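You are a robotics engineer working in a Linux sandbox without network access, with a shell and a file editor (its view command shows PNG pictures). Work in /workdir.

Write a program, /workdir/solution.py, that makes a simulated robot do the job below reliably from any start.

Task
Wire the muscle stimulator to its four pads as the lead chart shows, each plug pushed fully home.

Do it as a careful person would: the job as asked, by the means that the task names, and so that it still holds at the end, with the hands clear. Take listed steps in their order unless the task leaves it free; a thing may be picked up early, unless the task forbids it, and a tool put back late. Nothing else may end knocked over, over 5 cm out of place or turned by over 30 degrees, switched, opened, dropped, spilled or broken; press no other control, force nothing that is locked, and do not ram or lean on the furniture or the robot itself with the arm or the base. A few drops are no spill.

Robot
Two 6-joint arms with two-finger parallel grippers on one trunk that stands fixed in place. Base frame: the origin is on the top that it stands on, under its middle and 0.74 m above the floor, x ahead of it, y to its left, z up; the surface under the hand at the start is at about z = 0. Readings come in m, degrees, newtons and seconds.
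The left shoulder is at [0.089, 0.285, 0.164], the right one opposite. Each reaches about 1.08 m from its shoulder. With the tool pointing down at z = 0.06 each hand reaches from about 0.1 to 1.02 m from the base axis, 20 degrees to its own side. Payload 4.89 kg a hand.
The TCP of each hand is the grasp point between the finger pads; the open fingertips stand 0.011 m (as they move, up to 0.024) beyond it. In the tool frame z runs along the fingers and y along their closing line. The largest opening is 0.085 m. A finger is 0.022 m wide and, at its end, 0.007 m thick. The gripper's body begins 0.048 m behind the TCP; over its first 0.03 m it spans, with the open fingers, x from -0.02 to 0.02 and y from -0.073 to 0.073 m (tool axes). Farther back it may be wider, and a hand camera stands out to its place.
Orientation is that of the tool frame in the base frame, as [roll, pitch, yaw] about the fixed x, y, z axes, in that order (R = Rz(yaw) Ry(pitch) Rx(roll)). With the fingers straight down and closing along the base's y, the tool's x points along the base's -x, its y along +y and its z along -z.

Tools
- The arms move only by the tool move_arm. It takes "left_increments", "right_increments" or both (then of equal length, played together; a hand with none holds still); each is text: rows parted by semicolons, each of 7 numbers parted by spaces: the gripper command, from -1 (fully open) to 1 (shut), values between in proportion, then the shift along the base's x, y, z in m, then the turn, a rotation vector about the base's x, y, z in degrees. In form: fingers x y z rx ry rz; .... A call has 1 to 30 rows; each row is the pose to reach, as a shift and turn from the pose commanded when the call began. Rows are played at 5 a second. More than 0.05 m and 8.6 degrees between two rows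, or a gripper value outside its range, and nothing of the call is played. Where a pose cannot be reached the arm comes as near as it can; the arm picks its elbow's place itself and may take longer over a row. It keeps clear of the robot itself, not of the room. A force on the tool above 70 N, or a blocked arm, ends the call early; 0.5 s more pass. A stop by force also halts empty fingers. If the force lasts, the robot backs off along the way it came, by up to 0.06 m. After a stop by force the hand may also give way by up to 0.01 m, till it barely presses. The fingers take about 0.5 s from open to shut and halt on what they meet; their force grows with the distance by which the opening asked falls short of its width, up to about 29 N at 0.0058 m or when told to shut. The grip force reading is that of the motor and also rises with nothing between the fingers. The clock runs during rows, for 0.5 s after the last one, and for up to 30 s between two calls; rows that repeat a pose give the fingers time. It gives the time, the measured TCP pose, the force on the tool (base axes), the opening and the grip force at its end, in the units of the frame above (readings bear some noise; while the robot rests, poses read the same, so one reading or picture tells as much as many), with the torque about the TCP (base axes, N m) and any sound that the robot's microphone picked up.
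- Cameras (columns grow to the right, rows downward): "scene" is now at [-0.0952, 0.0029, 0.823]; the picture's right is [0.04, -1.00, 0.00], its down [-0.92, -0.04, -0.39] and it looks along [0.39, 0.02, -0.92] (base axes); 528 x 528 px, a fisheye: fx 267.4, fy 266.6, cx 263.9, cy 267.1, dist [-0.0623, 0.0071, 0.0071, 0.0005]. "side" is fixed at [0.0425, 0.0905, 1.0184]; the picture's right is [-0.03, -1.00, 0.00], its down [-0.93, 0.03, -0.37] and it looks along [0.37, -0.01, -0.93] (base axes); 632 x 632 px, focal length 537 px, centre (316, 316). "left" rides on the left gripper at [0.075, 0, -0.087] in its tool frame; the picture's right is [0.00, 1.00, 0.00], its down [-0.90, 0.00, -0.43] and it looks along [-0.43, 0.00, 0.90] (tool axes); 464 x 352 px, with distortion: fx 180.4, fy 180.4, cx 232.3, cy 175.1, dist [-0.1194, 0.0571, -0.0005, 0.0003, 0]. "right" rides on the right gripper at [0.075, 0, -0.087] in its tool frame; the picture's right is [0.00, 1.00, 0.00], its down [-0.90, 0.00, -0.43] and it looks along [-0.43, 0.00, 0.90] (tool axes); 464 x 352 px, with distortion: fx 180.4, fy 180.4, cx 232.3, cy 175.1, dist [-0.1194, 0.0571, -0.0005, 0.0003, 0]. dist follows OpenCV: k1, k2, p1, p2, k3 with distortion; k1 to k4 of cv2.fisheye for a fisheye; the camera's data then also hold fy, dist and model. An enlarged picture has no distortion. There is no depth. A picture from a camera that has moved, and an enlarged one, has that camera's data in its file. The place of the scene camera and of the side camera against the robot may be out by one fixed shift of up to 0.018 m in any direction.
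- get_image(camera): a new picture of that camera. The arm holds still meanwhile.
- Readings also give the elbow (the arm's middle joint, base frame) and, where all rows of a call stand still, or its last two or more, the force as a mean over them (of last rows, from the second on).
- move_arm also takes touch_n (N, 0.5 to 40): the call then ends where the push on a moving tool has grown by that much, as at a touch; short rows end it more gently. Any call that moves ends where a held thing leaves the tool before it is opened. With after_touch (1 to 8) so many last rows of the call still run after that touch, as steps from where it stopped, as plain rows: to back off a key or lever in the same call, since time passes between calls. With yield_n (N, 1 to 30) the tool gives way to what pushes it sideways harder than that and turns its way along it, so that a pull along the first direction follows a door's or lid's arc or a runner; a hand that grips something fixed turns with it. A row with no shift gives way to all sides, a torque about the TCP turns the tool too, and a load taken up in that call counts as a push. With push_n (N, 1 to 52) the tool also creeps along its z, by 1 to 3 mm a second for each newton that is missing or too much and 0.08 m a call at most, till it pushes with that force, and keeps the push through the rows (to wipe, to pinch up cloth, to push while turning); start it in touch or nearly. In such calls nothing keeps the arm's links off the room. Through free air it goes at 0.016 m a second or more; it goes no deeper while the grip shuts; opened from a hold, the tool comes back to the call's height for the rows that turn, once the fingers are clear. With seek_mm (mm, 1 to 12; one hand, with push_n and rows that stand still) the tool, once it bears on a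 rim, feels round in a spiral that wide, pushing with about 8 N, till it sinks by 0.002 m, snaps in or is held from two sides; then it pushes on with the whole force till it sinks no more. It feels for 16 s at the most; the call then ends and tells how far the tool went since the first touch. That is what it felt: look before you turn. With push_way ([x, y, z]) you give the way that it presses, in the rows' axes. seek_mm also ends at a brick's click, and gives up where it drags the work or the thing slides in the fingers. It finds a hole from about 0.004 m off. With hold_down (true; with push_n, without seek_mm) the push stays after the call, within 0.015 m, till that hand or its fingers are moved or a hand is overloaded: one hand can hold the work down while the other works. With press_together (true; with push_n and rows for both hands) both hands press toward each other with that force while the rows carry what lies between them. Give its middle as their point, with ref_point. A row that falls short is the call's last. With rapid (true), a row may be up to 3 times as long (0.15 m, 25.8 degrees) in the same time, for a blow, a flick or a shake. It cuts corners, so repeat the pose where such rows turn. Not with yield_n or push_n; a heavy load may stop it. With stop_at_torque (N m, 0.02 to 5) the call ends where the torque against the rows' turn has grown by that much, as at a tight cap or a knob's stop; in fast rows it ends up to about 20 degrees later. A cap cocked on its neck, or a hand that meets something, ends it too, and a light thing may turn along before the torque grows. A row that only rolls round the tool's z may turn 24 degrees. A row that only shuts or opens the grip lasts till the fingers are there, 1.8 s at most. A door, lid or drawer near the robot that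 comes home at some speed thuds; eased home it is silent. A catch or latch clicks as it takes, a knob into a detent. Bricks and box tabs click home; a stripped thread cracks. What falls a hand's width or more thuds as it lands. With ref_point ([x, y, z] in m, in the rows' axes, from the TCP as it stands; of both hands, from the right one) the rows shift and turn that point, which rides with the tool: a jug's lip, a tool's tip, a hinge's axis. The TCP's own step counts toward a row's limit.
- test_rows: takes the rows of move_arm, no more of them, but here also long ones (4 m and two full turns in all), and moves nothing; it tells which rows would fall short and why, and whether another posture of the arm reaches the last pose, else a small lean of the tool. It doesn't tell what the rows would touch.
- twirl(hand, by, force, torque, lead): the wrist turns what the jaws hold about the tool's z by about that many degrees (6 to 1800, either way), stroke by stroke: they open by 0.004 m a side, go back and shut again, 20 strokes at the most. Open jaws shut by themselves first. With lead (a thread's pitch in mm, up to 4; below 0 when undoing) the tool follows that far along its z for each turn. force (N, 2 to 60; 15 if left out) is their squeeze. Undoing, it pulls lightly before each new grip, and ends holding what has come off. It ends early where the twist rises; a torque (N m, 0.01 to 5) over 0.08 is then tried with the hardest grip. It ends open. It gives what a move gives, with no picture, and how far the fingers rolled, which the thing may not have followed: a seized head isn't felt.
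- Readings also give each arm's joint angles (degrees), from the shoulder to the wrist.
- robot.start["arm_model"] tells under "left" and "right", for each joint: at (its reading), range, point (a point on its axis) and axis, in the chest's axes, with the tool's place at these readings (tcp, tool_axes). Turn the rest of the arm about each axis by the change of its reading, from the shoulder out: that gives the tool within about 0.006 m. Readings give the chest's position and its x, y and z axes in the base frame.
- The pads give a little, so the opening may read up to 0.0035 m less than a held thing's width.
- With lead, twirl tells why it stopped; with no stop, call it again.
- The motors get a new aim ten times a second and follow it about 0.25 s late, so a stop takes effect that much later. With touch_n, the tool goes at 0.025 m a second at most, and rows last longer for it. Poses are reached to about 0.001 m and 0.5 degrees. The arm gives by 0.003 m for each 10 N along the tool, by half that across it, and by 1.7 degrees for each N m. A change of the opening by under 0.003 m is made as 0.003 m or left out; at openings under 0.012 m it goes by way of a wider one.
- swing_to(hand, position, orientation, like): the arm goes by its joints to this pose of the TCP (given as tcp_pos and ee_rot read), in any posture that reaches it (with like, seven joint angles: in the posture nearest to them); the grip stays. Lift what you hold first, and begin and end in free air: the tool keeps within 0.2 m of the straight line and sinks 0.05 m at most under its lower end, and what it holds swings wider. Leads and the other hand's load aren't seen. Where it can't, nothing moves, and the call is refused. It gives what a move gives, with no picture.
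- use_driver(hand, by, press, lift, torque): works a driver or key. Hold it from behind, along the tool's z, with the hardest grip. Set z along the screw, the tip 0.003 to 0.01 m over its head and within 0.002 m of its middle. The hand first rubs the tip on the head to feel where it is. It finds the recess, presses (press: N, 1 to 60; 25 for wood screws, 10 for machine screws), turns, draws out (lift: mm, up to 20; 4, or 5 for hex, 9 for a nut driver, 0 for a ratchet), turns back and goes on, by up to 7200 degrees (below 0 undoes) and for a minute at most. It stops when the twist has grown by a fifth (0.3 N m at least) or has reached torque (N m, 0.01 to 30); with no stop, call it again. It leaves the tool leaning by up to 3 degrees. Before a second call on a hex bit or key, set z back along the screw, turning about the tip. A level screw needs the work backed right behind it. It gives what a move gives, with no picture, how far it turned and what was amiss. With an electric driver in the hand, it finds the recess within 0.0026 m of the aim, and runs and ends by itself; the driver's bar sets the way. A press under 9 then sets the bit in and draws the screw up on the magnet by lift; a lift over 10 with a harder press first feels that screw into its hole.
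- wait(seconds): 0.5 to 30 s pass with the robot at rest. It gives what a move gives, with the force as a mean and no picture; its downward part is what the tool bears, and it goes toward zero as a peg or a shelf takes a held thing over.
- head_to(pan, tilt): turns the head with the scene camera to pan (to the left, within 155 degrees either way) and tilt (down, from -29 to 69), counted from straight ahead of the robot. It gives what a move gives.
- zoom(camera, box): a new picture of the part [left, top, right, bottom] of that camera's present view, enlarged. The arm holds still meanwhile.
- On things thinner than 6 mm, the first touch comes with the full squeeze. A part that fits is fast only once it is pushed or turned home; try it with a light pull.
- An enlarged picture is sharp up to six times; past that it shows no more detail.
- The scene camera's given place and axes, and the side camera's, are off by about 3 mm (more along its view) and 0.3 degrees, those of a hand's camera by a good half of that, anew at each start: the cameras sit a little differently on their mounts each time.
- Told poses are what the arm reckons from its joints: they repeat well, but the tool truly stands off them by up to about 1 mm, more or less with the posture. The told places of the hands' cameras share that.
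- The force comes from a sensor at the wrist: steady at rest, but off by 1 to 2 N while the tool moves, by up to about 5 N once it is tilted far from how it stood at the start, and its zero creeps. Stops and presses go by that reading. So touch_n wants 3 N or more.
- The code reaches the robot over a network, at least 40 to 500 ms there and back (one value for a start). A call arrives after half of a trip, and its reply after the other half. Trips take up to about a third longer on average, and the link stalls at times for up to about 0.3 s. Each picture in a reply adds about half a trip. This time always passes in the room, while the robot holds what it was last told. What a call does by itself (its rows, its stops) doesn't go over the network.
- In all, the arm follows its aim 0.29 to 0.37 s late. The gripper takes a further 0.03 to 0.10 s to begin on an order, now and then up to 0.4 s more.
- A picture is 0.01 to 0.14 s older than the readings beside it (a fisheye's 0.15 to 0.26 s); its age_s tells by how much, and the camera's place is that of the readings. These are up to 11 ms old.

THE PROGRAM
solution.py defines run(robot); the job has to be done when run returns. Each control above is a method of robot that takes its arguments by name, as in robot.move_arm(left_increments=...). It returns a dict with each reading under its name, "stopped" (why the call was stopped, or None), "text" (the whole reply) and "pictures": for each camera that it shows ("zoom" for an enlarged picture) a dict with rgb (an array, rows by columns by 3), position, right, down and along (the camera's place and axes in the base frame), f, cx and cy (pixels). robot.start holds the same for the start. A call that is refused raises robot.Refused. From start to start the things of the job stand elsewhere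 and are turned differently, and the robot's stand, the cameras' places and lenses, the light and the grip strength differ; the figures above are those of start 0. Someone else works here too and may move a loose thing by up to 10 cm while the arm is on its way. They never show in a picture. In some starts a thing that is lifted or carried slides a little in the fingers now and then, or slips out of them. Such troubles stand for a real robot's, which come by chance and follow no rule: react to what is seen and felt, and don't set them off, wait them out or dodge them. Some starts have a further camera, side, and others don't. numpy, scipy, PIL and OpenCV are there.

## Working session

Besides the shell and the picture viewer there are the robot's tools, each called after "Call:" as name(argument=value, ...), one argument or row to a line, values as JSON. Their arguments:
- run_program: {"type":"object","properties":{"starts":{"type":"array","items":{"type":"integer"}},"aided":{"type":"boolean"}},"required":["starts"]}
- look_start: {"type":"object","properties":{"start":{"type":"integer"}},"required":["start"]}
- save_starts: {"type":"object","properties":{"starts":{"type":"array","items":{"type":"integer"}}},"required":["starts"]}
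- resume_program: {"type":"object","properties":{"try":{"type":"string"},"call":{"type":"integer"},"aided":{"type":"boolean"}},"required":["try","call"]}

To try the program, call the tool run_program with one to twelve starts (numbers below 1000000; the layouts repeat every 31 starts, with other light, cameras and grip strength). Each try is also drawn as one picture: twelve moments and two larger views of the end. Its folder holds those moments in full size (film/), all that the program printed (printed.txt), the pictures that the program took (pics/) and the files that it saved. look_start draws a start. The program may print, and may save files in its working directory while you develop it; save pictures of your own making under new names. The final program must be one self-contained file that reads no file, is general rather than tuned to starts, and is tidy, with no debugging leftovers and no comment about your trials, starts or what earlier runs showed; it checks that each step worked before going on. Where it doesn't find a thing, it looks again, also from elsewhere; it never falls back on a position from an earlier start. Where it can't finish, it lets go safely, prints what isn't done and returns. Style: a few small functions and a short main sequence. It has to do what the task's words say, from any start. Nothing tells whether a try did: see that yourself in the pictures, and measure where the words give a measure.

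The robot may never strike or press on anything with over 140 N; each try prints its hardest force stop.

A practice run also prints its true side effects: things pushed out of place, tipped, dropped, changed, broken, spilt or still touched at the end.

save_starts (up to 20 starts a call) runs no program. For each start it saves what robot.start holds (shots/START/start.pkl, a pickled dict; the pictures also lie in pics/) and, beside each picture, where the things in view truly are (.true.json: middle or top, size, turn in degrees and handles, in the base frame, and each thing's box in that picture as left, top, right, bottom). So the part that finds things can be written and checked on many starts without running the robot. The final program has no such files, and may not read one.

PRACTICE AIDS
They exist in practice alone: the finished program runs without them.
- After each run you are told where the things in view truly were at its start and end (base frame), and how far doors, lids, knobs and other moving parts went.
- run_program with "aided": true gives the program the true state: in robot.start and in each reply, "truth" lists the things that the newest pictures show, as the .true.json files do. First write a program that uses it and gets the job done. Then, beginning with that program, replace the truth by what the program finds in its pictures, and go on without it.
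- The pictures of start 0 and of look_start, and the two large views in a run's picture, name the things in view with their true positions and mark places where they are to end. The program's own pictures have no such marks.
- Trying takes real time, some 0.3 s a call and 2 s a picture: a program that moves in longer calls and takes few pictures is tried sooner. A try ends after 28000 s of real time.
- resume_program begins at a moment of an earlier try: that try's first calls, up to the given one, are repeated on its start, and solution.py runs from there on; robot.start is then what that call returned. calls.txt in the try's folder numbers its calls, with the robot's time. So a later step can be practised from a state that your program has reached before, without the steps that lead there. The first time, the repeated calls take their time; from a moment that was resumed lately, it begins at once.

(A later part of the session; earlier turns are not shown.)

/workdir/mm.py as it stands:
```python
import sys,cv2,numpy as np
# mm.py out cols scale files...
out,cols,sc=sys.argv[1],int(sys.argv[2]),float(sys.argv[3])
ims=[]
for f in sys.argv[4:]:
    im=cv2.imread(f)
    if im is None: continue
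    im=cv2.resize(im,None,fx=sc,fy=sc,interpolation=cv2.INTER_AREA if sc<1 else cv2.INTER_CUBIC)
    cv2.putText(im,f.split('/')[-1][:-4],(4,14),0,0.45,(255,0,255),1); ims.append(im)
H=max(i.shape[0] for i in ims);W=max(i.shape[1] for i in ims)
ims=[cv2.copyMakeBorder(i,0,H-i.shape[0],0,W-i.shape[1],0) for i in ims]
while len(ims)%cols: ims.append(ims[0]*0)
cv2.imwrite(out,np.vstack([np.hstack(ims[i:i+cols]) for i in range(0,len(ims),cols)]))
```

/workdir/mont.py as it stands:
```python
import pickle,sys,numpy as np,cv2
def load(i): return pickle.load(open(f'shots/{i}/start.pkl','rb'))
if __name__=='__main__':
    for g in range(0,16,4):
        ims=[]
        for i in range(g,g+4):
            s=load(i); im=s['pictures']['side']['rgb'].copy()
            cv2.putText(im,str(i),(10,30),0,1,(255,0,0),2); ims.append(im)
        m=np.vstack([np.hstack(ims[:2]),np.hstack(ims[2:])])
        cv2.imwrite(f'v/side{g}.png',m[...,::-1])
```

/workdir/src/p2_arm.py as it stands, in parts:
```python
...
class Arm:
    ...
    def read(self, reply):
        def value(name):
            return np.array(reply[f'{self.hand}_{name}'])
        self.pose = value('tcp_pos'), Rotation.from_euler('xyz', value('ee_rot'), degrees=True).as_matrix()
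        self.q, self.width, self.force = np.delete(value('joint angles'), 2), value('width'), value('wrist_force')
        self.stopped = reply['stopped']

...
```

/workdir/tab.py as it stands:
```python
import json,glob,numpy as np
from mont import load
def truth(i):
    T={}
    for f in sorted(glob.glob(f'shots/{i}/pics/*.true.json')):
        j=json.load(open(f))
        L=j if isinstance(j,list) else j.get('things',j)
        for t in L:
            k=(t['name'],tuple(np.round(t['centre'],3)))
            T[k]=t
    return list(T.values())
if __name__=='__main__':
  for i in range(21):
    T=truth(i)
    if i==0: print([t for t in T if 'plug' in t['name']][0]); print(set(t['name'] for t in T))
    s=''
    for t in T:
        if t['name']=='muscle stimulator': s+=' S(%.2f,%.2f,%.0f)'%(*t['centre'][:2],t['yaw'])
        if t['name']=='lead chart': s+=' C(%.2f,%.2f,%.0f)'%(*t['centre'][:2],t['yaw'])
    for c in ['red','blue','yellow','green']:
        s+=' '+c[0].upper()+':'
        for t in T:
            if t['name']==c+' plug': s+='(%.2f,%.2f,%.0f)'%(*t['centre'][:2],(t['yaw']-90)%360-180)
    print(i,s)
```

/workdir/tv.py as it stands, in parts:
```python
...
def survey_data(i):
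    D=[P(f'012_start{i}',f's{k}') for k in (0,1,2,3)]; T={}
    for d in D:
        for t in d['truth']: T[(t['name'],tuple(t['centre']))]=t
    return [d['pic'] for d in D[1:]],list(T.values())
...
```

```bash
cd /workdir; cat devlib.py tv.py tv1.py; cat t3.py; python tab.py | head -80
```

```text
import numpy as np, cv2, pickle, time
from scipy.spatial.transform import Rotation as Rot
np.set_printoptions(precision=4, suppress=True, linewidth=200)
DOWN = np.diag([-1., 1., -1.])
def Rz(d): return Rot.from_euler('z', d, degrees=True).as_matrix()
def Ry(d): return Rot.from_euler('y', d, degrees=True).as_matrix()
def Rx(d): return Rot.from_euler('x', d, degrees=True).as_matrix()
class Dev:
    def __init__(s, robot):
        s.r = robot; s.last = robot.start; s.g = {'left': -1, 'right': -1}; s.n = 0
        for h in s.g:
            s.g[h] = float(np.clip(1 - 2*s.last[h+'_width']/0.085, -1, 1))
            if s.last[h+'_finger_force'] > 8: s.g[h] = 1
    def pose(s, h):
        return np.array(s.last[h+'_tcp_pos']), Rot.from_euler('xyz', s.last[h+'_ee_rot'], degrees=True).as_matrix()
    def rows(s, h, p, R, step=0.045, ang=8):
        p0, R0 = s.pose(h)
        d = np.array(p)-p0; w = Rot.from_matrix(R@R0.T).as_rotvec(degrees=True)
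        n = int(max(1, np.ceil(np.linalg.norm(d)/step), np.ceil(np.linalg.norm(w)/ang)))
        return [[s.g[h], *(d*k/n), *(w*k/n)] for k in range(1, n+1)]
    def txt(s, rows): return '; '.join(' '.join(f'{v:.5f}' for v in r) for r in rows)
    def move(s, h, p=None, R=None, step=0.045, ang=8, show=False, **kw):
        p0, R0 = s.pose(h)
        if p is None: p = p0
        if R is None: R = R0
        while True:
            rows = s.rows(h, p, R, step, ang)
            s.last = s.r.move_arm(**{h+'_increments': s.txt(rows[:30])}, **kw)
            if len(rows) <= 30 or s.last['stopped']: break
        s.rep(h, show)
        return s.last
    def rep(s, h, show=False):
        l = s.last
        if show: print(h, l['t'], l[h+'_tcp_pos'], l[h+'_ee_rot'], 'F', l[h+'_wrist_force'], 'T', l[h+'_wrist_torque'], 'w', l[h+'_width'], l[h+'_finger_force'], 'q', l[h+'_joint angles'], l['stopped'])
        if show: print(l['text'])
    def raw(s, h, rows, show=False, **kw):
        s.last = s.r.move_arm(**{h+'_increments': s.txt(rows)}, **kw); s.rep(h, show); return s.last
    def grip(s, h, w, show=False):
        s.g[h] = float(np.clip(1 - 2*w/0.085, -1, 1))
        return s.raw(h, [[s.g[h], 0, 0, 0, 0, 0, 0]], show)
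    def swing(s, h, p, R, like=None, show=False):
        kw = {} if like is None else {'like': list(map(float, like))}
        s.last = s.r.swing_to(hand=h, position=list(map(float, p)), orientation=list(map(float, Rot.from_matrix(R).as_euler('xyz', degrees=True))), **kw)
        s.rep(h, show); return s.last
    def zoom(s, cam, box, name=None):
        r = s.r.zoom(camera=cam, box=[int(round(b)) for b in box]); pic = r['pictures']['zoom']
        s.save(pic, name, r); return pic
    def image(s, cam, name=None):
        r = s.r.get_image(camera=cam); pic = r['pictures'][cam]; s.save(pic, name, r); return pic
    def save(s, pic, name, r):
        if name:
            cv2.imwrite(name+'.png', pic['rgb'][..., ::-1])
            pickle.dump({'pic': pic, 'read': {k: v for k, v in s.last.items() if k != 'pictures'}, 'truth': r.get('truth')}, open(name+'.pkl', 'wb'))
def project(pic, P):
    P = np.atleast_2d(P) - pic['position']
    x, y, z = P@pic['right'], P@pic['down'], P@pic['along']
    a, b = x/z, y/z
    if pic.get('model') == 'radial':
        k1, k2, p1, p2, k3 = pic['dist']; r2 = a*a+b*b; k = 1+k1*r2+k2*r2*r2+k3*r2**3
        a, b = a*k+2*p1*a*b+p2*(r2+2*a*a), b*k+p1*(r2+2*b*b)+2*p2*a*b
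    elif pic.get('model') == 'fisheye':
        r = np.hypot(x, y); th = np.arctan2(r, z); k = pic['dist']
        td = th*(1+k[0]*th**2+k[1]*th**4+k[2]*th**6+k[3]*th**8); a, b = x/r*td, y/r*td
    return np.stack([pic['cx']+pic['f']*a, pic['cy']+pic.get('fy', pic['f'])*b], -1)
def unit(v): v = np.array(v, float); return v/np.linalg.norm(v)
def hd(deg): return np.array([np.cos(np.radians(deg)), np.sin(np.radians(deg)), 0.])
DN = np.array([0, 0, -1.])
def frame(a, b, th):
    """pin along a, tool z = sin(th) a + cos(th) b, camera on the pin's side"""
    t = np.radians(th); z = np.sin(t)*a+np.cos(t)*b; x = np.cos(t)*a-np.sin(t)*b
    return np.stack([x, np.cross(z, x), z], 1)
def tr(r, *names):
    for t in r.get('truth') or []:
        if any(n in t['name'] for n in names): print('   T', {k: v for k, v in t.items() if k not in ('size', 'foot_top_z', 'box', 'corners')})
LIM = np.array([[-170, 170], [-95, 112], [2, 164], [-66, 273], [-170, 170], [-175, 175.]])
def fk(h, q):
    q1, q2, q4, q5, q6, q7 = np.radians(q)
    er = np.array([np.cos(q1), np.sin(q1), 0]); el = np.array([-er[1], er[0], 0]); ez = np.array([0, 0, 1.])
    S = np.array([0.06, -0.42, 0.164])
    E = S+0.425*(np.sin(q2)*er+np.cos(q2)*ez)
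    W1 = E+0.392*(np.sin(q2+q4)*er+np.cos(q2+q4)*ez)
    ph = q2+q4-q5; u = np.cos(ph)*er-np.sin(ph)*ez; w = -np.sin(ph)*er-np.cos(ph)*ez
    W3 = W1+0.134*el+0.1*u
    z = np.sin(q6)*w+np.cos(q6)*el
    x = -u*np.cos(q7)-np.cross(z, u)*np.sin(q7)
    p = W3+0.242*z
    if h == 'left':
        M = np.array([1, -1, 1.]); p, x, z = p*M, x*M, z*M
    return p, np.stack([x, np.cross(z, x), z], 1)
def ik(h, p, R, flip=False):
    x, z = R[:, 0], R[:, 2]; p = np.array(p, float)
    if h == 'left':
        M = np.array([1, -1, 1.]); p, x, z = p*M, x*M, z*M
    W = p-0.242*z-np.array([0.06, -0.42, 0.164]); rho = np.hypot(W[0], W[1])
    if rho < 0.135: return None
    q1 = np.arctan2(W[1], W[0])-np.arcsin(0.134/rho)
    er = np.array([np.cos(q1), np.sin(q1), 0]); el = np.array([-er[1], er[0], 0])
    q6 = np.arccos(np.clip(z@el, -1, 1))*(-1 if flip else 1)
    w = (z-np.cos(q6)*el)/np.sin(q6); ph = np.arctan2(-w@er, -w[2])
    u = np.cos(ph)*er-np.sin(ph)*np.array([0, 0, 1.])
    r, zz = W@er-0.1*np.cos(ph), W[2]+0.1*np.sin(ph)
    c = (r*r+zz*zz-0.425**2-0.392**2)/(2*0.425*0.392)
    if abs(c) > 1: return None
    q4 = np.arccos(c); q2 = np.arctan2(r, zz)-np.arctan2(0.392*np.sin(q4), 0.425+0.392*c)
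    q7 = np.arctan2(-x@np.cross(z, u), -x@u)
    q = np.degrees([q1, q2, q4, q2+q4-ph, q6, q7]); q[0] = (q[0]+180) % 360-180; q[3] = (q[3]+76) % 360-76
    return q
def jq(d, h): return np.delete(np.array(d.last[h+'_joint angles']), 2)
def q7(q): return np.insert(q, 2, 0)
def jmove(d, h, p, R, **kw):
    q0 = jq(d, h); q1 = ik(h, p, R, q0[4] < 0); p0, R0 = d.pose(h); p = np.array(p)
    assert q1 is not None
    n = int(max(1, np.ceil(np.linalg.norm(p-p0)/0.04), np.ceil((np.abs(q1-q0)[[0, 4, 5]].sum()+abs((q1-q0)@[0, 1, 1, -1, 0, 0]))/7.5)))
    P = [(p0+(p-p0)*k/n, fk(h, q0+(q1-q0)*k/n)[1]) for k in range(1, n)]+[(p, R)]
    for i in range(0, n, 18):
        p0, R0 = d.pose(h)
        d.raw(h, [[d.g[h], *(a-p0), *Rot.from_matrix(b@R0.T).as_rotvec(degrees=True)] for a, b in P[i:i+18]], **kw)
def qmove(d, goals):
    """joint-space move of one or both arms"""
    Q0 = {h: jq(d, h) for h in goals}
    n = 1
    for h, q1 in goals.items():
        P = [fk(h, Q0[h]+(np.array(q1)-Q0[h])*k/40) for k in range(41)]
        n = max(n, max(np.linalg.norm(a[0]-b[0]) for a, b in zip(P, P[1:]))*40/0.045, max(np.degrees(Rot.from_matrix(a[1]@b[1].T).magnitude()) for a, b in zip(P, P[1:]))*40/7.5)
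    n = int(np.ceil(n))
    for i in range(0, n, 20):
        kw = {}
        for h, q1 in goals.items():
            p0, R0 = d.pose(h)
            P = [fk(h, Q0[h]+(np.array(q1)-Q0[h])*k/n) for k in range(i+1, min(n, i+20)+1)]
            kw[h+'_increments'] = d.txt([[d.g[h], *(a-p0), *Rot.from_matrix(b@R0.T).as_rotvec(degrees=True)] for a, b in P])
        d.last = d.r.move_arm(**kw)
    for h in goals: d.rep(h)
import pickle,time,glob
exec(''.join(open(f).read() for f in sorted(glob.glob('src/p[0-8]*.py'))))
np.set_printoptions(precision=1,suppress=True,linewidth=200)
def P(run,n): return pickle.load(open(f'runs/{run}/{n}.pkl','rb'))
def survey_data(i):
    D=[P(f'012_start{i}',f's{k}') for k in (0,1,2,3)]; T={}
    for d in D:
        for t in d['truth']: T[(t['name'],tuple(t['centre']))]=t
    return [d['pic'] for d in D[1:]],list(T.values())
def show(ims,cols,name='v/m.png'):
    ims=[np.uint8(np.clip(i,0,255)) for i in ims]; ims=[np.dstack([i]*3) if i.ndim==2 else i for i in ims]
    H=max(i.shape[0] for i in ims);W=max(i.shape[1] for i in ims)
    ims=[cv2.copyMakeBorder(i,0,H-i.shape[0]+2,0,W-i.shape[1]+2,0) for i in ims]
    while len(ims)%cols: ims.append(ims[0]*0)
    cv2.imwrite(name,np.vstack([np.hstack(ims[i:i+cols]) for i in range(0,len(ims),cols)])[...,::-1])
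def vis(V): return np.exp(V)*150-12
from tv import *
import sys
def draw(scene,z=0.004):
    step=0.002; xy=grid((0,-0.5),(0.66,1.0),step); im=np.ascontiguousarray(np.uint8(np.clip(vis(top_view(scene.pics,at_height(xy,z)))*1.1,0,255))[::-1,::-1])
    def px(p): return (int(round((1.0-p[1])/step)),int(round((0.66-p[0])/step)))
    for p in scene.clutter: cv2.circle(im,px(p),0,(255,0,255),-1)
    cv2.line(im,px((0,scene.wall)),px((0.66,scene.wall)),(255,0,255),1)
    for c in HUES:
        for p in scene.cords[c]: cv2.line(im,px(p[:3]-0.004*heading(p[3])),px(p[:3]+0.004*heading(p[3])),(0,0,0),1)
        for p in scene.plugs[c]: cv2.circle(im,px(p),5,(255,255,255),1); cv2.line(im,px(p),px(p[:3]+0.035*heading(p[3])),(0,255,255),1)
    for pose,box in ((scene.board,BOARD),(scene.case,CASE)):
        cv2.polylines(im,[np.int32([px(placed(pose,[u,v,0])) for u,v in ((box[0],box[2]),(box[1],box[2]),(box[1],box[3]),(box[0],box[3]))])],True,(255,128,0),1)
    return im
class FakeHead:
    def __init__(s,pics): s.pics=list(pics)
    def look_over(s,*a): return s.pics.pop(0)
if __name__=='__main__':
    ims=[]
    for i in map(int,sys.argv[1:]):
        pics,T=survey_data(i); t0=time.time(); sc=survey(FakeHead(pics),[]); ims.append(draw(sc)); print(i,round(time.time()-t0,1),round(sc.wall,3),[len(sc.cords[c]) for c in HUES],[len(sc.plugs[c]) for c in HUES])
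    show(ims,2)
def run(robot):
    d = Dev(robot); h = 'right'
    d.raw(h, [[1, 0, 0, 0.04, 0, 0, 0]])
    c = np.zeros(3); P = []; rng = np.random.default_rng(0)
    def step(v, n=1, hold=0, **kw):
        nonlocal c
        v = np.array(v); c = c+v
        d.raw(h, [[1, *(v*k/n), 0, 0, 0] for k in range(1, n+1)]+[[1, *v, 0, 0, 0]]*hold, **kw)
        p, R = d.pose(h); tip = p+R@[0.0137, 0, 0.0426]
        return np.r_[p-c, tip-c]*1e3
    out = {}
    for k in range(6):
        o = np.r_[rng.normal(size=2)*0.003, 0]
        for name, a, kw in (('side', (o,), {}), ('down20', ([0, 0, -0.02],), {}), ('wait', ([0, 0, 0], 3), {}), ('down5', ([0, 0, -0.005],), {}), ('fix1', ([0.001*(-1)**k, 0, 0],), {}), ('down3t', ([0, 0, -0.003],), dict(touch_n=5)), ('down3t2', ([0, 0, -0.003],), dict(touch_n=5)), ('slow6', ([0, 0, -0.006], 6), {}), ('up', ([0, 0, 0.037]-o,), {})):
            out.setdefault(name, []).append(step(*a, **kw))
    m = np.mean([v for x in out.values() for v in x], 0)
    for n, v in out.items():
        v = np.array(v)-m; print(n, 'tip', np.round(v[:, 3:].T, 1).tolist())
{'name': 'red plug', 'centre': [0.204, -0.156, 0.006], 'size': [0.012, 0.012, 0.052], 'yaw': -102.0, 'tilt': 90, 'foot_top_z': [-0.001, 0.013], 'box': [442, 414, 450, 442]}
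{'yellow lead', 'red plug', 'blue lead', 'leaflet', 'red lead', 'blue plug', 'green plug', 'muscle stimulator', 'green lead', 'lead chart', 'yellow plug'}
0  C(0.58,-0.09,-85) S(0.37,0.20,-82) R:(0.20,-0.16,-12)(0.19,-0.20,-6) B:(0.23,-0.24,39)(0.24,-0.30,20) Y:(0.17,0.35,11)(0.18,0.31,11) G:(0.29,0.41,20)(0.31,0.37,17)
1  C(0.55,0.21,-82) S(0.37,0.42,-80) R:(0.29,0.00,11)(0.30,-0.04,11) B:(0.14,-0.08,6)(0.14,-0.12,6) Y:(0.11,0.61,30)(0.13,0.57,30) G:(0.24,0.59,-12)(0.23,0.55,-12)
2  S(0.35,0.49,-92) C(0.53,0.22,-88) R:(0.11,0.15,40)(0.14,0.11,39) B:(0.24,0.04,0)(0.24,-0.00,0) Y:(0.29,0.78,-11)(0.28,0.73,-11) G:(0.17,0.66,-6)(0.17,0.62,-6)
3  C(0.62,0.04,-86) S(0.38,0.20,-96) R:(0.20,-0.19,-32)(0.18,-0.23,-32) B:(0.33,-0.29,0)(0.33,-0.34,0) Y:(0.23,0.53,21)(0.25,0.49,21) G:(0.14,0.24,37)
4  C(0.59,0.17,-94) S(0.37,0.42,-80) R:(0.31,0.11,15)(0.32,0.06,15) B:(0.12,0.01,-6)(0.12,-0.04,-6) Y:(0.12,0.64,-32)(0.10,0.60,-32) G:(0.25,0.51,-21)(0.23,0.46,-21)
5  C(0.50,0.28,-108) R:(0.28,0.00,-23)(0.26,-0.04,-23) B:(0.17,-0.10,-25)(0.15,-0.14,-25) Y:(0.16,0.69,-9)(0.16,0.64,-9) G:(0.33,0.58,12)(0.34,0.54,12)
6  C(0.49,0.31,-83) R:(0.10,0.13,-32)(0.07,0.10,-39) B:(0.16,0.01,-9)(0.16,-0.04,-17) Y:(0.31,0.84,10)(0.32,0.79,10) G:(0.19,0.66,-16)(0.17,0.62,-16)
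7  C(0.57,0.09,-89) R:(0.36,0.01,17)(0.37,-0.03,17) B:(0.17,-0.05,-31)(0.14,-0.09,-31) Y:(0.17,0.57,-21)(0.15,0.53,-21) G:(0.31,0.57,17)(0.32,0.53,17)
8  C(0.61,0.18,-84) R:(0.14,0.09,-20)(0.13,0.05,-20) B:(0.37,-0.12,-19)(0.36,-0.16,-19) Y:(0.31,0.68,-16)(0.30,0.64,-15) G:(0.18,0.57,17)(0.19,0.53,18)
9  C(0.62,-0.05,-88) S(0.35,0.22,-85) R:(0.22,-0.19,18)(0.24,-0.23,18) B:(0.36,-0.32,35)(0.39,-0.36,35) Y:(0.33,0.54,8)(0.34,0.49,8) G:(0.17,0.34,7)(0.17,0.29,7)
10  C(0.58,0.02,-72) S(0.37,0.19,-96) R:(0.35,-0.20,4)(0.36,-0.25,4) B:(0.31,-0.28,6)(0.32,-0.33,6) Y:(0.28,0.49,-29)(0.26,0.45,-29) G:(0.12,0.30,3)(0.12,0.25,3)
11  C(0.57,0.19,-85) S(0.34,0.39,-89) R:(0.18,-0.00,-7)(0.18,-0.05,-7) B:(0.35,-0.10,-16)(0.34,-0.14,-16) Y:(0.33,0.71,-25)(0.31,0.67,-25) G:(0.20,0.48,-12)(0.19,0.44,-12)
12  C(0.59,0.17,-90) R:(0.18,0.05,-3)(0.18,0.00,-3) B:(0.34,-0.03,7)(0.35,-0.07,7) Y:(0.25,0.76,21)(0.27,0.71,21) G:(0.22,0.65,3)(0.23,0.60,3)
13  S(0.36,0.46,-87) C(0.61,0.29,-92) R:(0.15,0.12,-17)(0.14,0.07,-17) B:(0.21,0.06,-5)(0.20,0.01,-5) Y:(0.11,0.64,-15) G:(0.27,0.64,35)(0.30,0.60,35)
14  C(0.49,0.28,-83) S(0.33,0.44,-88) R:(0.12,0.12,32)(0.15,0.09,32) B:(0.25,-0.03,16)(0.27,-0.07,16) Y:(0.15,0.68,-23)(0.13,0.64,-23) G:(0.18,0.57,-37)(0.16,0.54,-37)
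15  S(0.36,0.41,-86) C(0.60,0.26,-86) R:(0.36,0.01,-26)(0.34,-0.04,-26) B:(0.12,0.00,-20)(0.10,-0.04,-20) Y:(0.25,0.67,37)(0.28,0.64,37) G:(0.23,0.59,-1)(0.23,0.55,-1)
16  C(0.51,0.25,-102) S(0.33,0.39,-94) R:(0.15,0.02,30)(0.17,-0.02,30) B:(0.21,-0.11,-19)(0.19,-0.15,-19) Y:(0.15,0.58,31)(0.17,0.54,31) G:(0.15,0.48,31)(0.18,0.45,31)
17  C(0.61,0.26,-94) R:(0.15,0.14,-25)(0.13,0.10,-25) B:(0.27,-0.02,-26)(0.25,-0.07,-26) Y:(0.25,0.73,26)(0.27,0.69,26) G:(0.25,0.57,21)(0.26,0.53,21)
18  C(0.59,0.20,-101) R:(0.22,0.09,17)(0.23,0.04,17) B:(0.21,-0.02,-36)(0.18,-0.05,-36) Y:(0.24,0.71,27)(0.26,0.67,27) G:(0.23,0.54,-7)(0.23,0.50,-7)
19  C(0.55,0.18,-101) S(0.31,0.35,-90) R:(0.23,-0.05,17)(0.24,-0.10,17) B:(0.08,-0.13,-5)(0.08,-0.17,-5) Y:(0.33,0.62,-14)(0.32,0.57,-14) G:(0.23,0.50,-21)(0.21,0.46,-21)
20  C(0.47,0.24,-78) R:(0.08,0.15,-18)(0.07,0.11,-18) B:(0.14,-0.02,11)(0.15,-0.07,11) Y:(0.09,0.61,14)(0.10,0.57,14) G:(0.27,0.66,4)(0.28,0.62,4)
```

View /workdir/start0/pics/000_side.png

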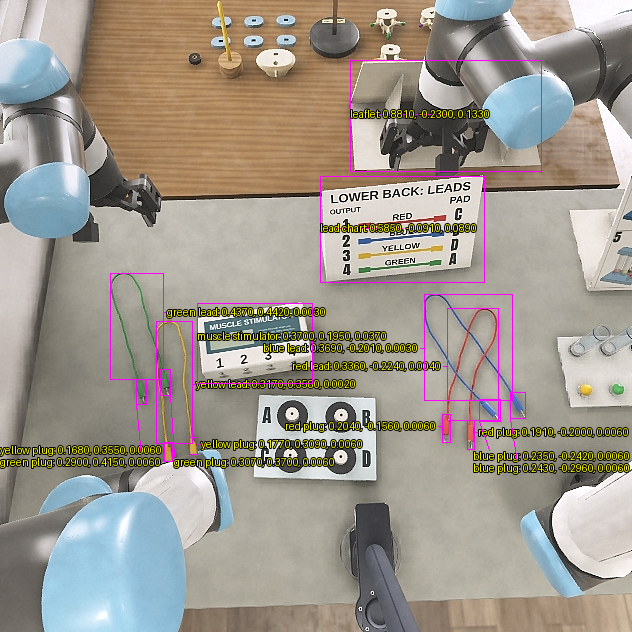

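```bash
cd /workdir; cat t2.py; ls runs; ls runs/012_start0; python tv1.py 0 2 7 8
```

```text
def run(robot):
    d = Dev(robot); t0 = time.time()
    PARK = [80, -15, 45, 30, 90, 0]
    qmove(d, {'left': PARK, 'right': PARK})
    robot.head_to(pan=0, tilt=67)
    pic = d.image('scene', 's0')
    T = pickle.load(open('s0.pkl', 'rb'))['truth']
    def zbox(pic, P, name, cam='scene'):
        uv = project(pic, P); lo, hi = uv.min(0), uv.max(0); c = (lo+hi)/2; s = (hi-lo).max()/2
        return d.zoom(cam, [max(0, c[0]-s), max(0, c[1]-s), min(527, c[0]+s), min(527, c[1]+s)], name)
    for k, y in enumerate((-0.25, 0.25, 0.72)):
        zbox(pic, [[x, y+dy, 0] for x in (0.0, 0.68) for dy in (-0.25, 0.25)], f's{k+1}')
    for t in T:
        if t['name'] == 'lead chart':
            zbox(pic, [np.array(t['centre'])+[dx, dy, dz] for dx, dz in ((-0.07, -0.09), (0.07, 0.09)) for dy in (-0.17, 0.17)], 'chart')
003_start0
004_start0
005_start0
006_start0
007_start0
008_start0
009_start0
010_start0
011_start0
011_start2
011_start6
012_start0
012_start1
012_start10
012_start2
012_start3
012_start4
012_start5
012_start6
012_start7
012_start8
012_start9
013_start0
014_start0
calls.txt
film
film.png
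pics
printed.txt
s0.pkl
s0.png
s1.pkl
s1.png
s2.pkl
s2.png
s3.pkl
s3.png
solution.py
0 6.4 0.645 [23, 31, 25, 25] [0, 2, 2, 1]
2 6.3 0.937 [14, 37, 25, 15] [2, 4, 2, 2]
7 6.6 0.843 [29, 34, 31, 34] [4, 3, 2, 4]
8 6.5 0.84 [26, 35, 25, 29] [1, 2, 4, 1]
```

View /workdir/v/m.png

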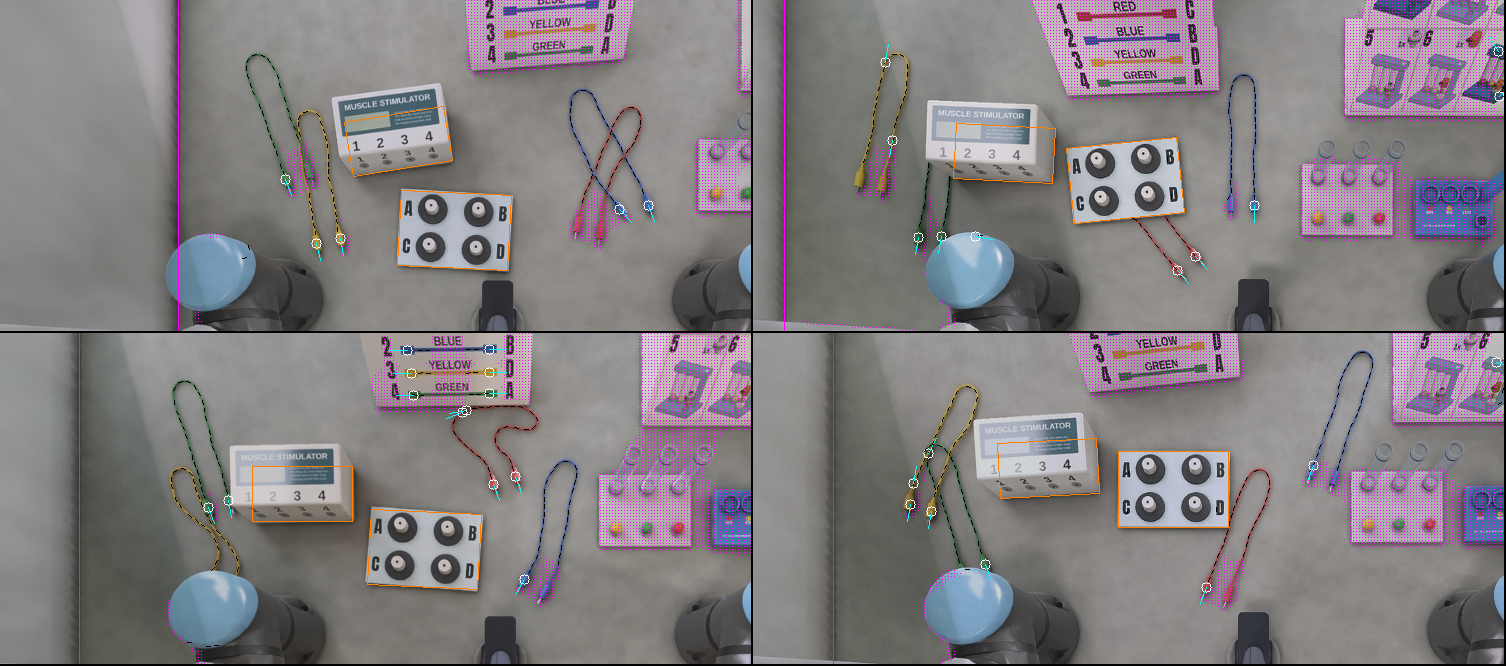

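```bash
cd /workdir; ls runs/004_start0 runs/008_start0 runs/003_start0 | tr '\n' ' '; python - <<'E'
from tv import *
import glob
for r,pat in (('004_start0','b'),('008_start0','c'),('003_start0','a')):
    for f in sorted(glob.glob(f'runs/{r}/{pat}*.pkl')):
        d=pickle.load(open(f,'rb')); p=d['pic']; print(f,p['rgb'].shape,round(p['f']),p.get('model'),d['read']['right_tcp_pos'],d['read']['right_width'])
for i in range(11):
    pics,T=survey_data(i); print(i,[t['centre'] for t in T if t['name']=='leaflet'],sorted({t['centre'][2] for t in T if 'plug' in t['name']}),[ (p['rgb'].shape[:2],round(p['f'])) for p in pics])
E
```

```text
runs/003_start0: a1.pkl a1.png a2.pkl a2.png a3.pkl a3.png a4.pkl a4.png a5.pkl a5.png a6.pkl a6.png a7.pkl a7.png a8.pkl a8.png a9.pkl a9.png calls.txt film film.png pics printed.txt solution.py  runs/004_start0: b0.pkl b0.png b1.pkl b1.png b2.pkl b2.png b3.pkl b3.png b4.pkl b4.png b5.pkl b5.png b6.pkl b6.png b7.pkl b7.png calls.txt film film.png pics printed.txt solution.py  runs/008_start0: c1.pkl c1.png c2.pkl c2.png c3.pkl c3.png c4.pkl c4.png c5.pkl c5.png c6.pkl c6.png calls.txt film film.png pics printed.txt solution.py runs/004_start0/b0.pkl (352, 464, 3) 180 radial [0.218, -0.1587, 0.0852] 0.0277
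runs/004_start0/b1.pkl (352, 464, 3) 180 radial [0.2176, -0.1586, 0.0264] 0.0122
runs/004_start0/b2.pkl (354, 464, 3) 820 None [0.2176, -0.1586, 0.0264] 0.0122
runs/004_start0/b3.pkl (354, 464, 3) 820 None [0.2177, -0.1585, 0.146] 0.0122
runs/004_start0/b4.pkl (352, 464, 3) 180 radial [0.1505, 0.1131, 0.0736] 0.0122
runs/004_start0/b5.pkl (354, 464, 3) 825 None [0.1505, 0.1131, 0.0736] 0.0122
runs/004_start0/b6.pkl (632, 632, 3) 3084 None [0.1505, 0.1131, 0.0736] 0.0122
runs/004_start0/b7.pkl (354, 464, 3) 825 None [0.1507, 0.1141, 0.0543] 0.0122
runs/008_start0/c1.pkl (354, 464, 3) 819 None [0.1899, -0.18, 0.0247] 0.0122
runs/008_start0/c2.pkl (354, 464, 3) 819 None [0.1898, -0.1801, 0.0446] 0.0122
runs/008_start0/c3.pkl (354, 464, 3) 819 None [0.1899, -0.1794, 0.1743] 0.0118
runs/008_start0/c4.pkl (354, 464, 3) 819 None [0.2621, 0.202, 0.1562] 0.0122
runs/008_start0/c5.pkl (354, 464, 3) 819 None [0.2621, 0.202, 0.0558] 0.0122
runs/008_start0/c6.pkl (354, 464, 3) 819 None [0.2777, 0.2035, 0.0565] 0.0118
runs/003_start0/a1.pkl (352, 464, 3) 180 radial [0.27, 0.1897, 0.1297] 0.0851
runs/003_start0/a2.pkl (354, 464, 3) 400 None [0.27, 0.1897, 0.1297] 0.0851
runs/003_start0/a3.pkl (354, 464, 3) 904 None [0.27, 0.1897, 0.1297] 0.0851
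runs/003_start0/a4.pkl (352, 464, 3) 180 radial [0.2202, 0.0499, 0.0999] 0.0851
runs/003_start0/a5.pkl (354, 464, 3) 382 None [0.2202, 0.0499, 0.0999] 0.0851
runs/003_start0/a6.pkl (352, 464, 3) 180 radial [0.2392, -0.1794, 0.1002] 0.0851
runs/003_start0/a7.pkl (354, 464, 3) 687 None [0.2392, -0.1794, 0.1002] 0.0851
runs/003_start0/a8.pkl (352, 464, 3) 180 radial [0.2393, -0.1792, 0.1002] 0.0
runs/003_start0/a9.pkl (632, 632, 3) 2827 None [0.2999, -0.0806, 0.0239] 0.0
0 [] [0.006] [((528, 528), 673), ((528, 528), 674), ((528, 528), 449)]
1 [] [0.006] [((528, 528), 674), ((528, 528), 674), ((528, 528), 450)]
2 [] [0.006] [((528, 528), 678), ((528, 528), 678), ((528, 528), 449)]
3 [] [0.006] [((528, 528), 673), ((528, 528), 674), ((528, 528), 449)]
4 [] [0.006] [((528, 528), 673), ((528, 528), 674), ((528, 528), 449)]
5 [] [0.006] [((528, 528), 675), ((528, 528), 674), ((528, 528), 449)]
6 [] [0.006] [((528, 528), 675), ((528, 528), 674), ((528, 528), 449)]
7 [] [0.006] [((528, 528), 673), ((528, 528), 674), ((528, 528), 449)]
8 [] [0.006] [((528, 528), 673), ((528, 528), 674), ((528, 528), 449)]
9 [] [0.006] [((528, 528), 673), ((528, 528), 674), ((528, 528), 449)]
10 [] [0.006] [((528, 528), 678), ((528, 528), 678), ((528, 528), 449)]
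```

```bash
cd /workdir; python mm.py v/m.png 4 1 runs/004_start0/b{0,2,3,4,5,7}.png runs/008_start0/c{2,4,5}.png runs/003_start0/a{2,5}.png runs/012_start3/s0.png
```

```text
(no output)
```

View /workdir/v/m.png

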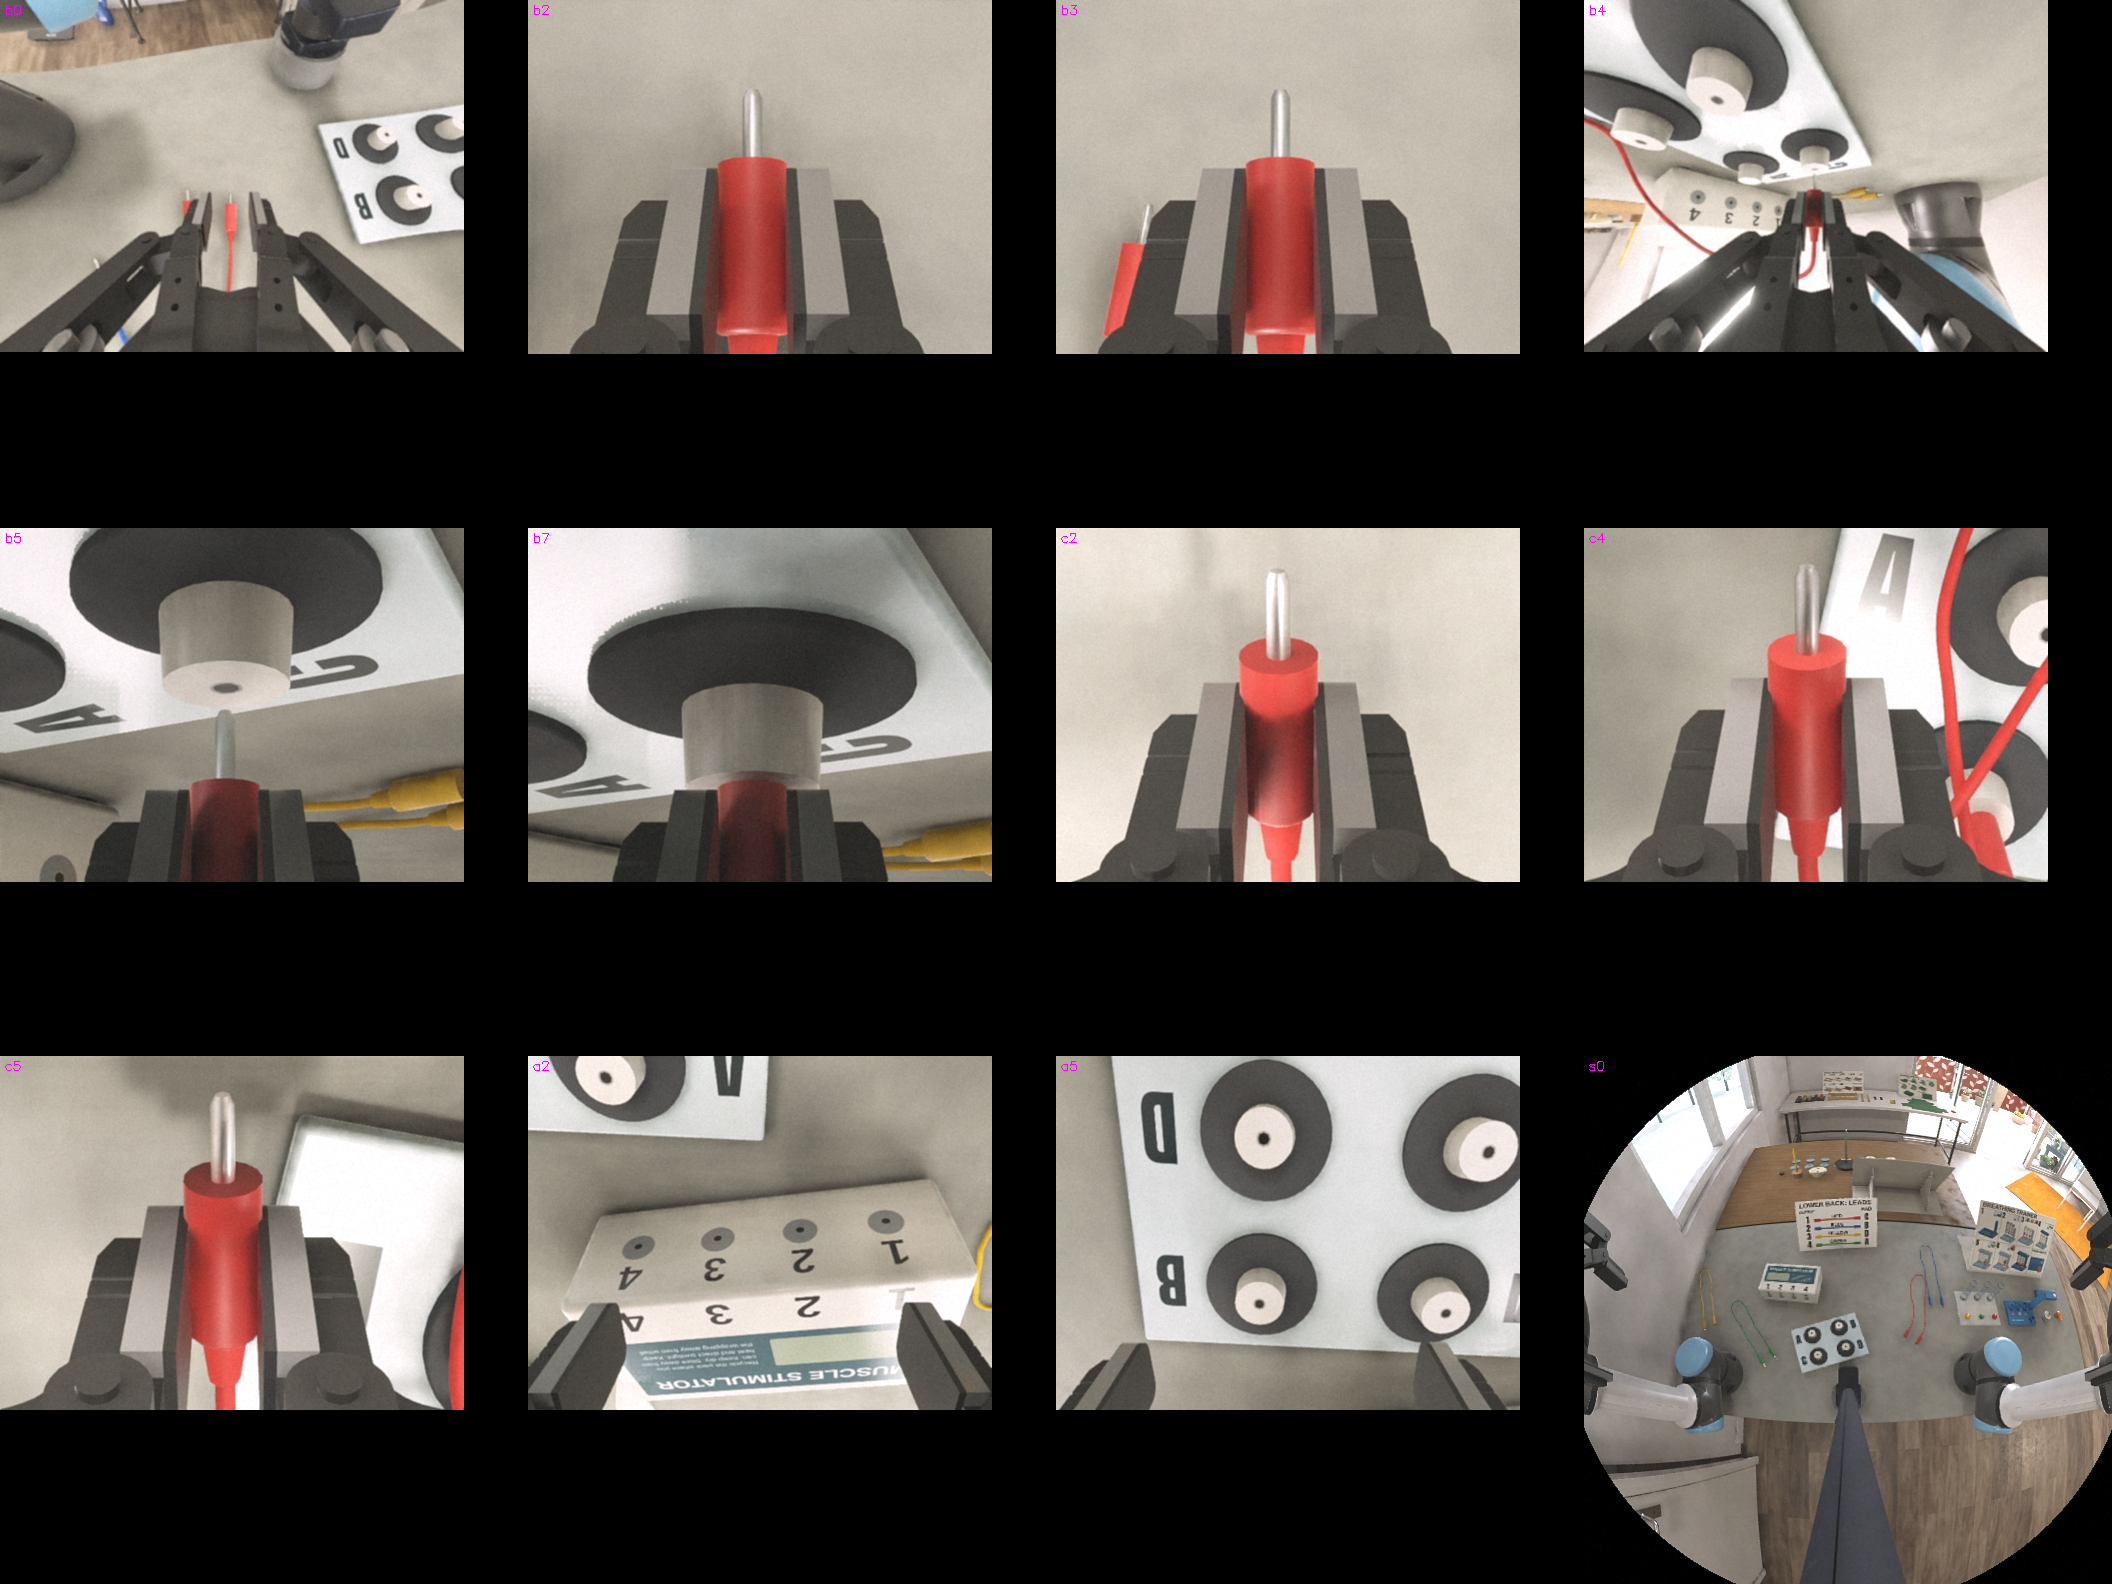

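```bash
cd /workdir; python - <<'E'
from tv import *
import json
for i in (0,3,7):
    pics,T=survey_data(i)
    print([(t['name'],t['size']) for t in T if t['name'] in('muscle stimulator','lead chart') or 'board' in t['name']])
print(open('runs/008_start0/solution.py').read().split('def run')[1])
E
cat runs/008_start0/printed.txt | cut -c1-260 | tail -30
```

```text
[]
[]
[]
(robot):
    d = Dev(robot); h = 'right'
    d.grip(h, 0.03)
    p, R = d.pose(h)
    d.move(h, p-0.05*R[:, 2], R)
    d.move(h, p-0.05*R[:, 2]+[0, 0, 0.15], R)
    d.move(h, [0.3, -0.12, 0.22], DOWN)
    def plug(name=None):
        r = robot.get_image(camera='right')
        t = [t for t in r['truth'] if t['name'] == 'red plug' and t['tilt'] > 60][0]
        p, R = d.pose(h); el = np.radians(t['tilt']-90); a = hd(t['yaw']-90)*np.cos(el)+[0, 0, np.sin(el)]
        print('   PLUG', t['centre'], t['yaw'], t['tilt'], 'in tool', R.T@(t['centre']-p), R.T@a)
        if name:
            u, v = project(r['pictures']['right'], t['centre'])[0]; d.zoom(h, [u-50, v-42, u+50, v+34], name)
        return np.array(t['centre']), a
    c, a = plug(); body = c-0.002*a
    th = 0; R = frame(a, DN, th)
    p = body-0.003*a; p[2] = 0.0250
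    d.g[h] = 1-2*0.028/0.085
    d.move(h, p+[0, 0, 0.06], R)
    d.move(h, p, R); plug()
    d.grip(h, 0); plug('c1')
    p1, R1 = d.pose(h)
    d.move(h, p1+[0, 0, 0.02], R); plug('c2')
    d.move(h, p1+[0, 0, 0.15], R); plug('c3')
    n = hd(8); hole = np.array([0.37, 0.195, 0.037])-0.055*n+0.022*hd(98)
    R2 = frame(n, DN, th); tipT = np.array([0.031, 0, 0.019])
    jmove(d, h, hole-0.02*n+[0, 0, 0.1]-R2@tipT, R2); plug('c4')
    d.move(h, hole-0.02*n-R2@tipT, R2); c, a = plug('c5')
    p, R = d.pose(h); tipT = R.T@(c+0.026*a-p); fix = Rot.align_vectors([n], [a])[0].as_matrix(); R2 = fix@R
    d.move(h, hole-0.004*n-R2@tipT, R2); c, a = plug('c6')
    p0 = d.pose(h)[0]
    for k in range(14):
        r = d.raw(h, [[1, *(0.002*n), 0, 0, 0]]); print((d.pose(h)[0]-p0)@n)
        if r['right_wrist_force'][0] < -25: break
    plug()
    d.grip(h, 0.025); plug()
    d.move(h, d.pose(h)[0]+[0, 0, 0.1]); plug()
    tr(d.r.get_image(camera='scene'), 'red', 'stim');  tr(d.r.get_image(camera='right'), 'red', 'stim')

0.011171294958077414
right 70.4 [0.2894, 0.2058, 0.055] [-179.9, 0.5, 8.2] F [-5.1, 0.9, -4.1] T [-0.08, 0.22, 0.05] w 0.0118 28.4 q [58.1, 32.9, 0.0, 91.8, 124.5, 89.5, -130.1] None
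0.011906234536484515
right 71.6 [0.2901, 0.2059, 0.0549] [-179.9, 0.7, 8.2] F [-8.3, 0.8, -3.1] T [-0.1, 0.28, 0.07] w 0.0118 28.8 q [58.0, 33.0, 0.0, 91.6, 124.3, 89.4, -130.3] None
0.012613339494699652
right 72.7 [0.291, 0.2057, 0.055] [-179.9, 0.7, 8.2] F [-11.6, -0.4, -0.3] T [-0.14, 0.26, 0.03] w 0.0118 28.7 q [57.9, 33.1, 0.0, 91.5, 124.2, 89.4, -130.3] None
0.01347674613637501
right 73.9 [0.2945, 0.2067, 0.0547] [-179.9, 0.6, 8.1] F [-8.1, -0.9, -2.1] T [-0.06, 0.17, 0.01] w 0.0118 28.6 q [57.7, 33.3, 0.0, 91.2, 124.1, 89.5, -130.4] None
0.017081857477930576
right 75.0 [0.296, 0.2068, 0.0548] [-179.9, 0.6, 8.2] F [-8.3, 1.2, -3.7] T [-0.06, 0.23, 0.05] w 0.0118 28.6 q [57.6, 33.3, 0.0, 91.1, 124.1, 89.4, -130.6] None
0.01858117689113894
right 76.2 [0.2969, 0.2072, 0.0549] [-179.8, 0.8, 8.2] F [-12.8, 1.4, -3.1] T [-0.07, 0.26, 0.03] w 0.0118 28.9 q [57.5, 33.4, 0.0, 90.9, 124.0, 89.3, -130.7] None
0.01952808739339039
right 77.4 [0.2988, 0.2078, 0.0548] [-179.8, 0.7, 8.2] F [-12.9, 1.4, -1.2] T [-0.04, 0.26, 0.01] w 0.0118 28.8 q [57.4, 33.5, 0.0, 90.7, 124.0, 89.3, -130.8] None
0.021493100584575427
right 78.5 [0.3025, 0.2078, 0.055] [-179.8, 0.6, 8.1] F [-7.2, 2.5, -6.1] T [-0.06, 0.22, 0.02] w 0.0118 28.8 q [57.2, 33.7, 0.0, 90.4, 123.9, 89.4, -130.9] None
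0.02515709243891922
   PLUG [0.308, 0.209, 0.036] 99.0 89 in tool [ 0.0058 -0.0003  0.0189] [ 0.9999 -0.0157  0.007 ]
right 80.9 [0.3025, 0.2079, 0.055] [-179.8, 0.6, 8.0] F [0.1, 0.4, 0.2] T [-0.07, 0.02, 0.01] w 0.0255 0.0 q [57.2, 33.7, 0.0, 90.4, 123.9, 89.4, -130.8] None
   PLUG [0.308, 0.209, 0.036] 98.0 90 in tool [ 0.0058 -0.0003  0.0189] [ 0.9999 -0.     -0.0105]
right 83.0 [0.3057, 0.2076, 0.1565] [-179.9, 0.1, 8.0] F [-0.1, 0.6, -0.3] T [-0.08, -0.01, 0.0] w 0.0255 0.1 q [57.1, 27.3, 0.0, 84.1, 111.5, 89.9, -130.9] None
   PLUG [0.308, 0.209, 0.036] 98.0 90 in tool [ 0.0027 -0.0009  0.1205] [ 1.     -0.     -0.0017]
   T {'name': 'red lead', 'centre': [0.248, 0.139, 0.03], 'top_z': 0.086}
   T {'name': 'red plug', 'centre': [0.161, 0.132, 0.04], 'yaw': -19.0, 'tilt': 0}
   T {'name': 'red plug', 'centre': [0.308, 0.209, 0.036], 'yaw': 98.0, 'tilt': 90}
   T {'name': 'muscle stimulator', 'centre': [0.377, 0.195, 0.037], 'yaw': -83.0, 'tilt': 0}
   T {'name': 'red lead', 'centre': [0.248, 0.139, 0.03], 'top_z': 0.086}
   T {'name': 'red plug', 'centre': [0.161, 0.132, 0.04], 'yaw': -19.0, 'tilt': 0}
   T {'name': 'red plug', 'centre': [0.308, 0.209, 0.036], 'yaw': 98.0, 'tilt': 90}
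   T {'name': 'muscle stimulator', 'centre': [0.377, 0.195, 0.037], 'yaw': -83.0, 'tilt': 0}
```

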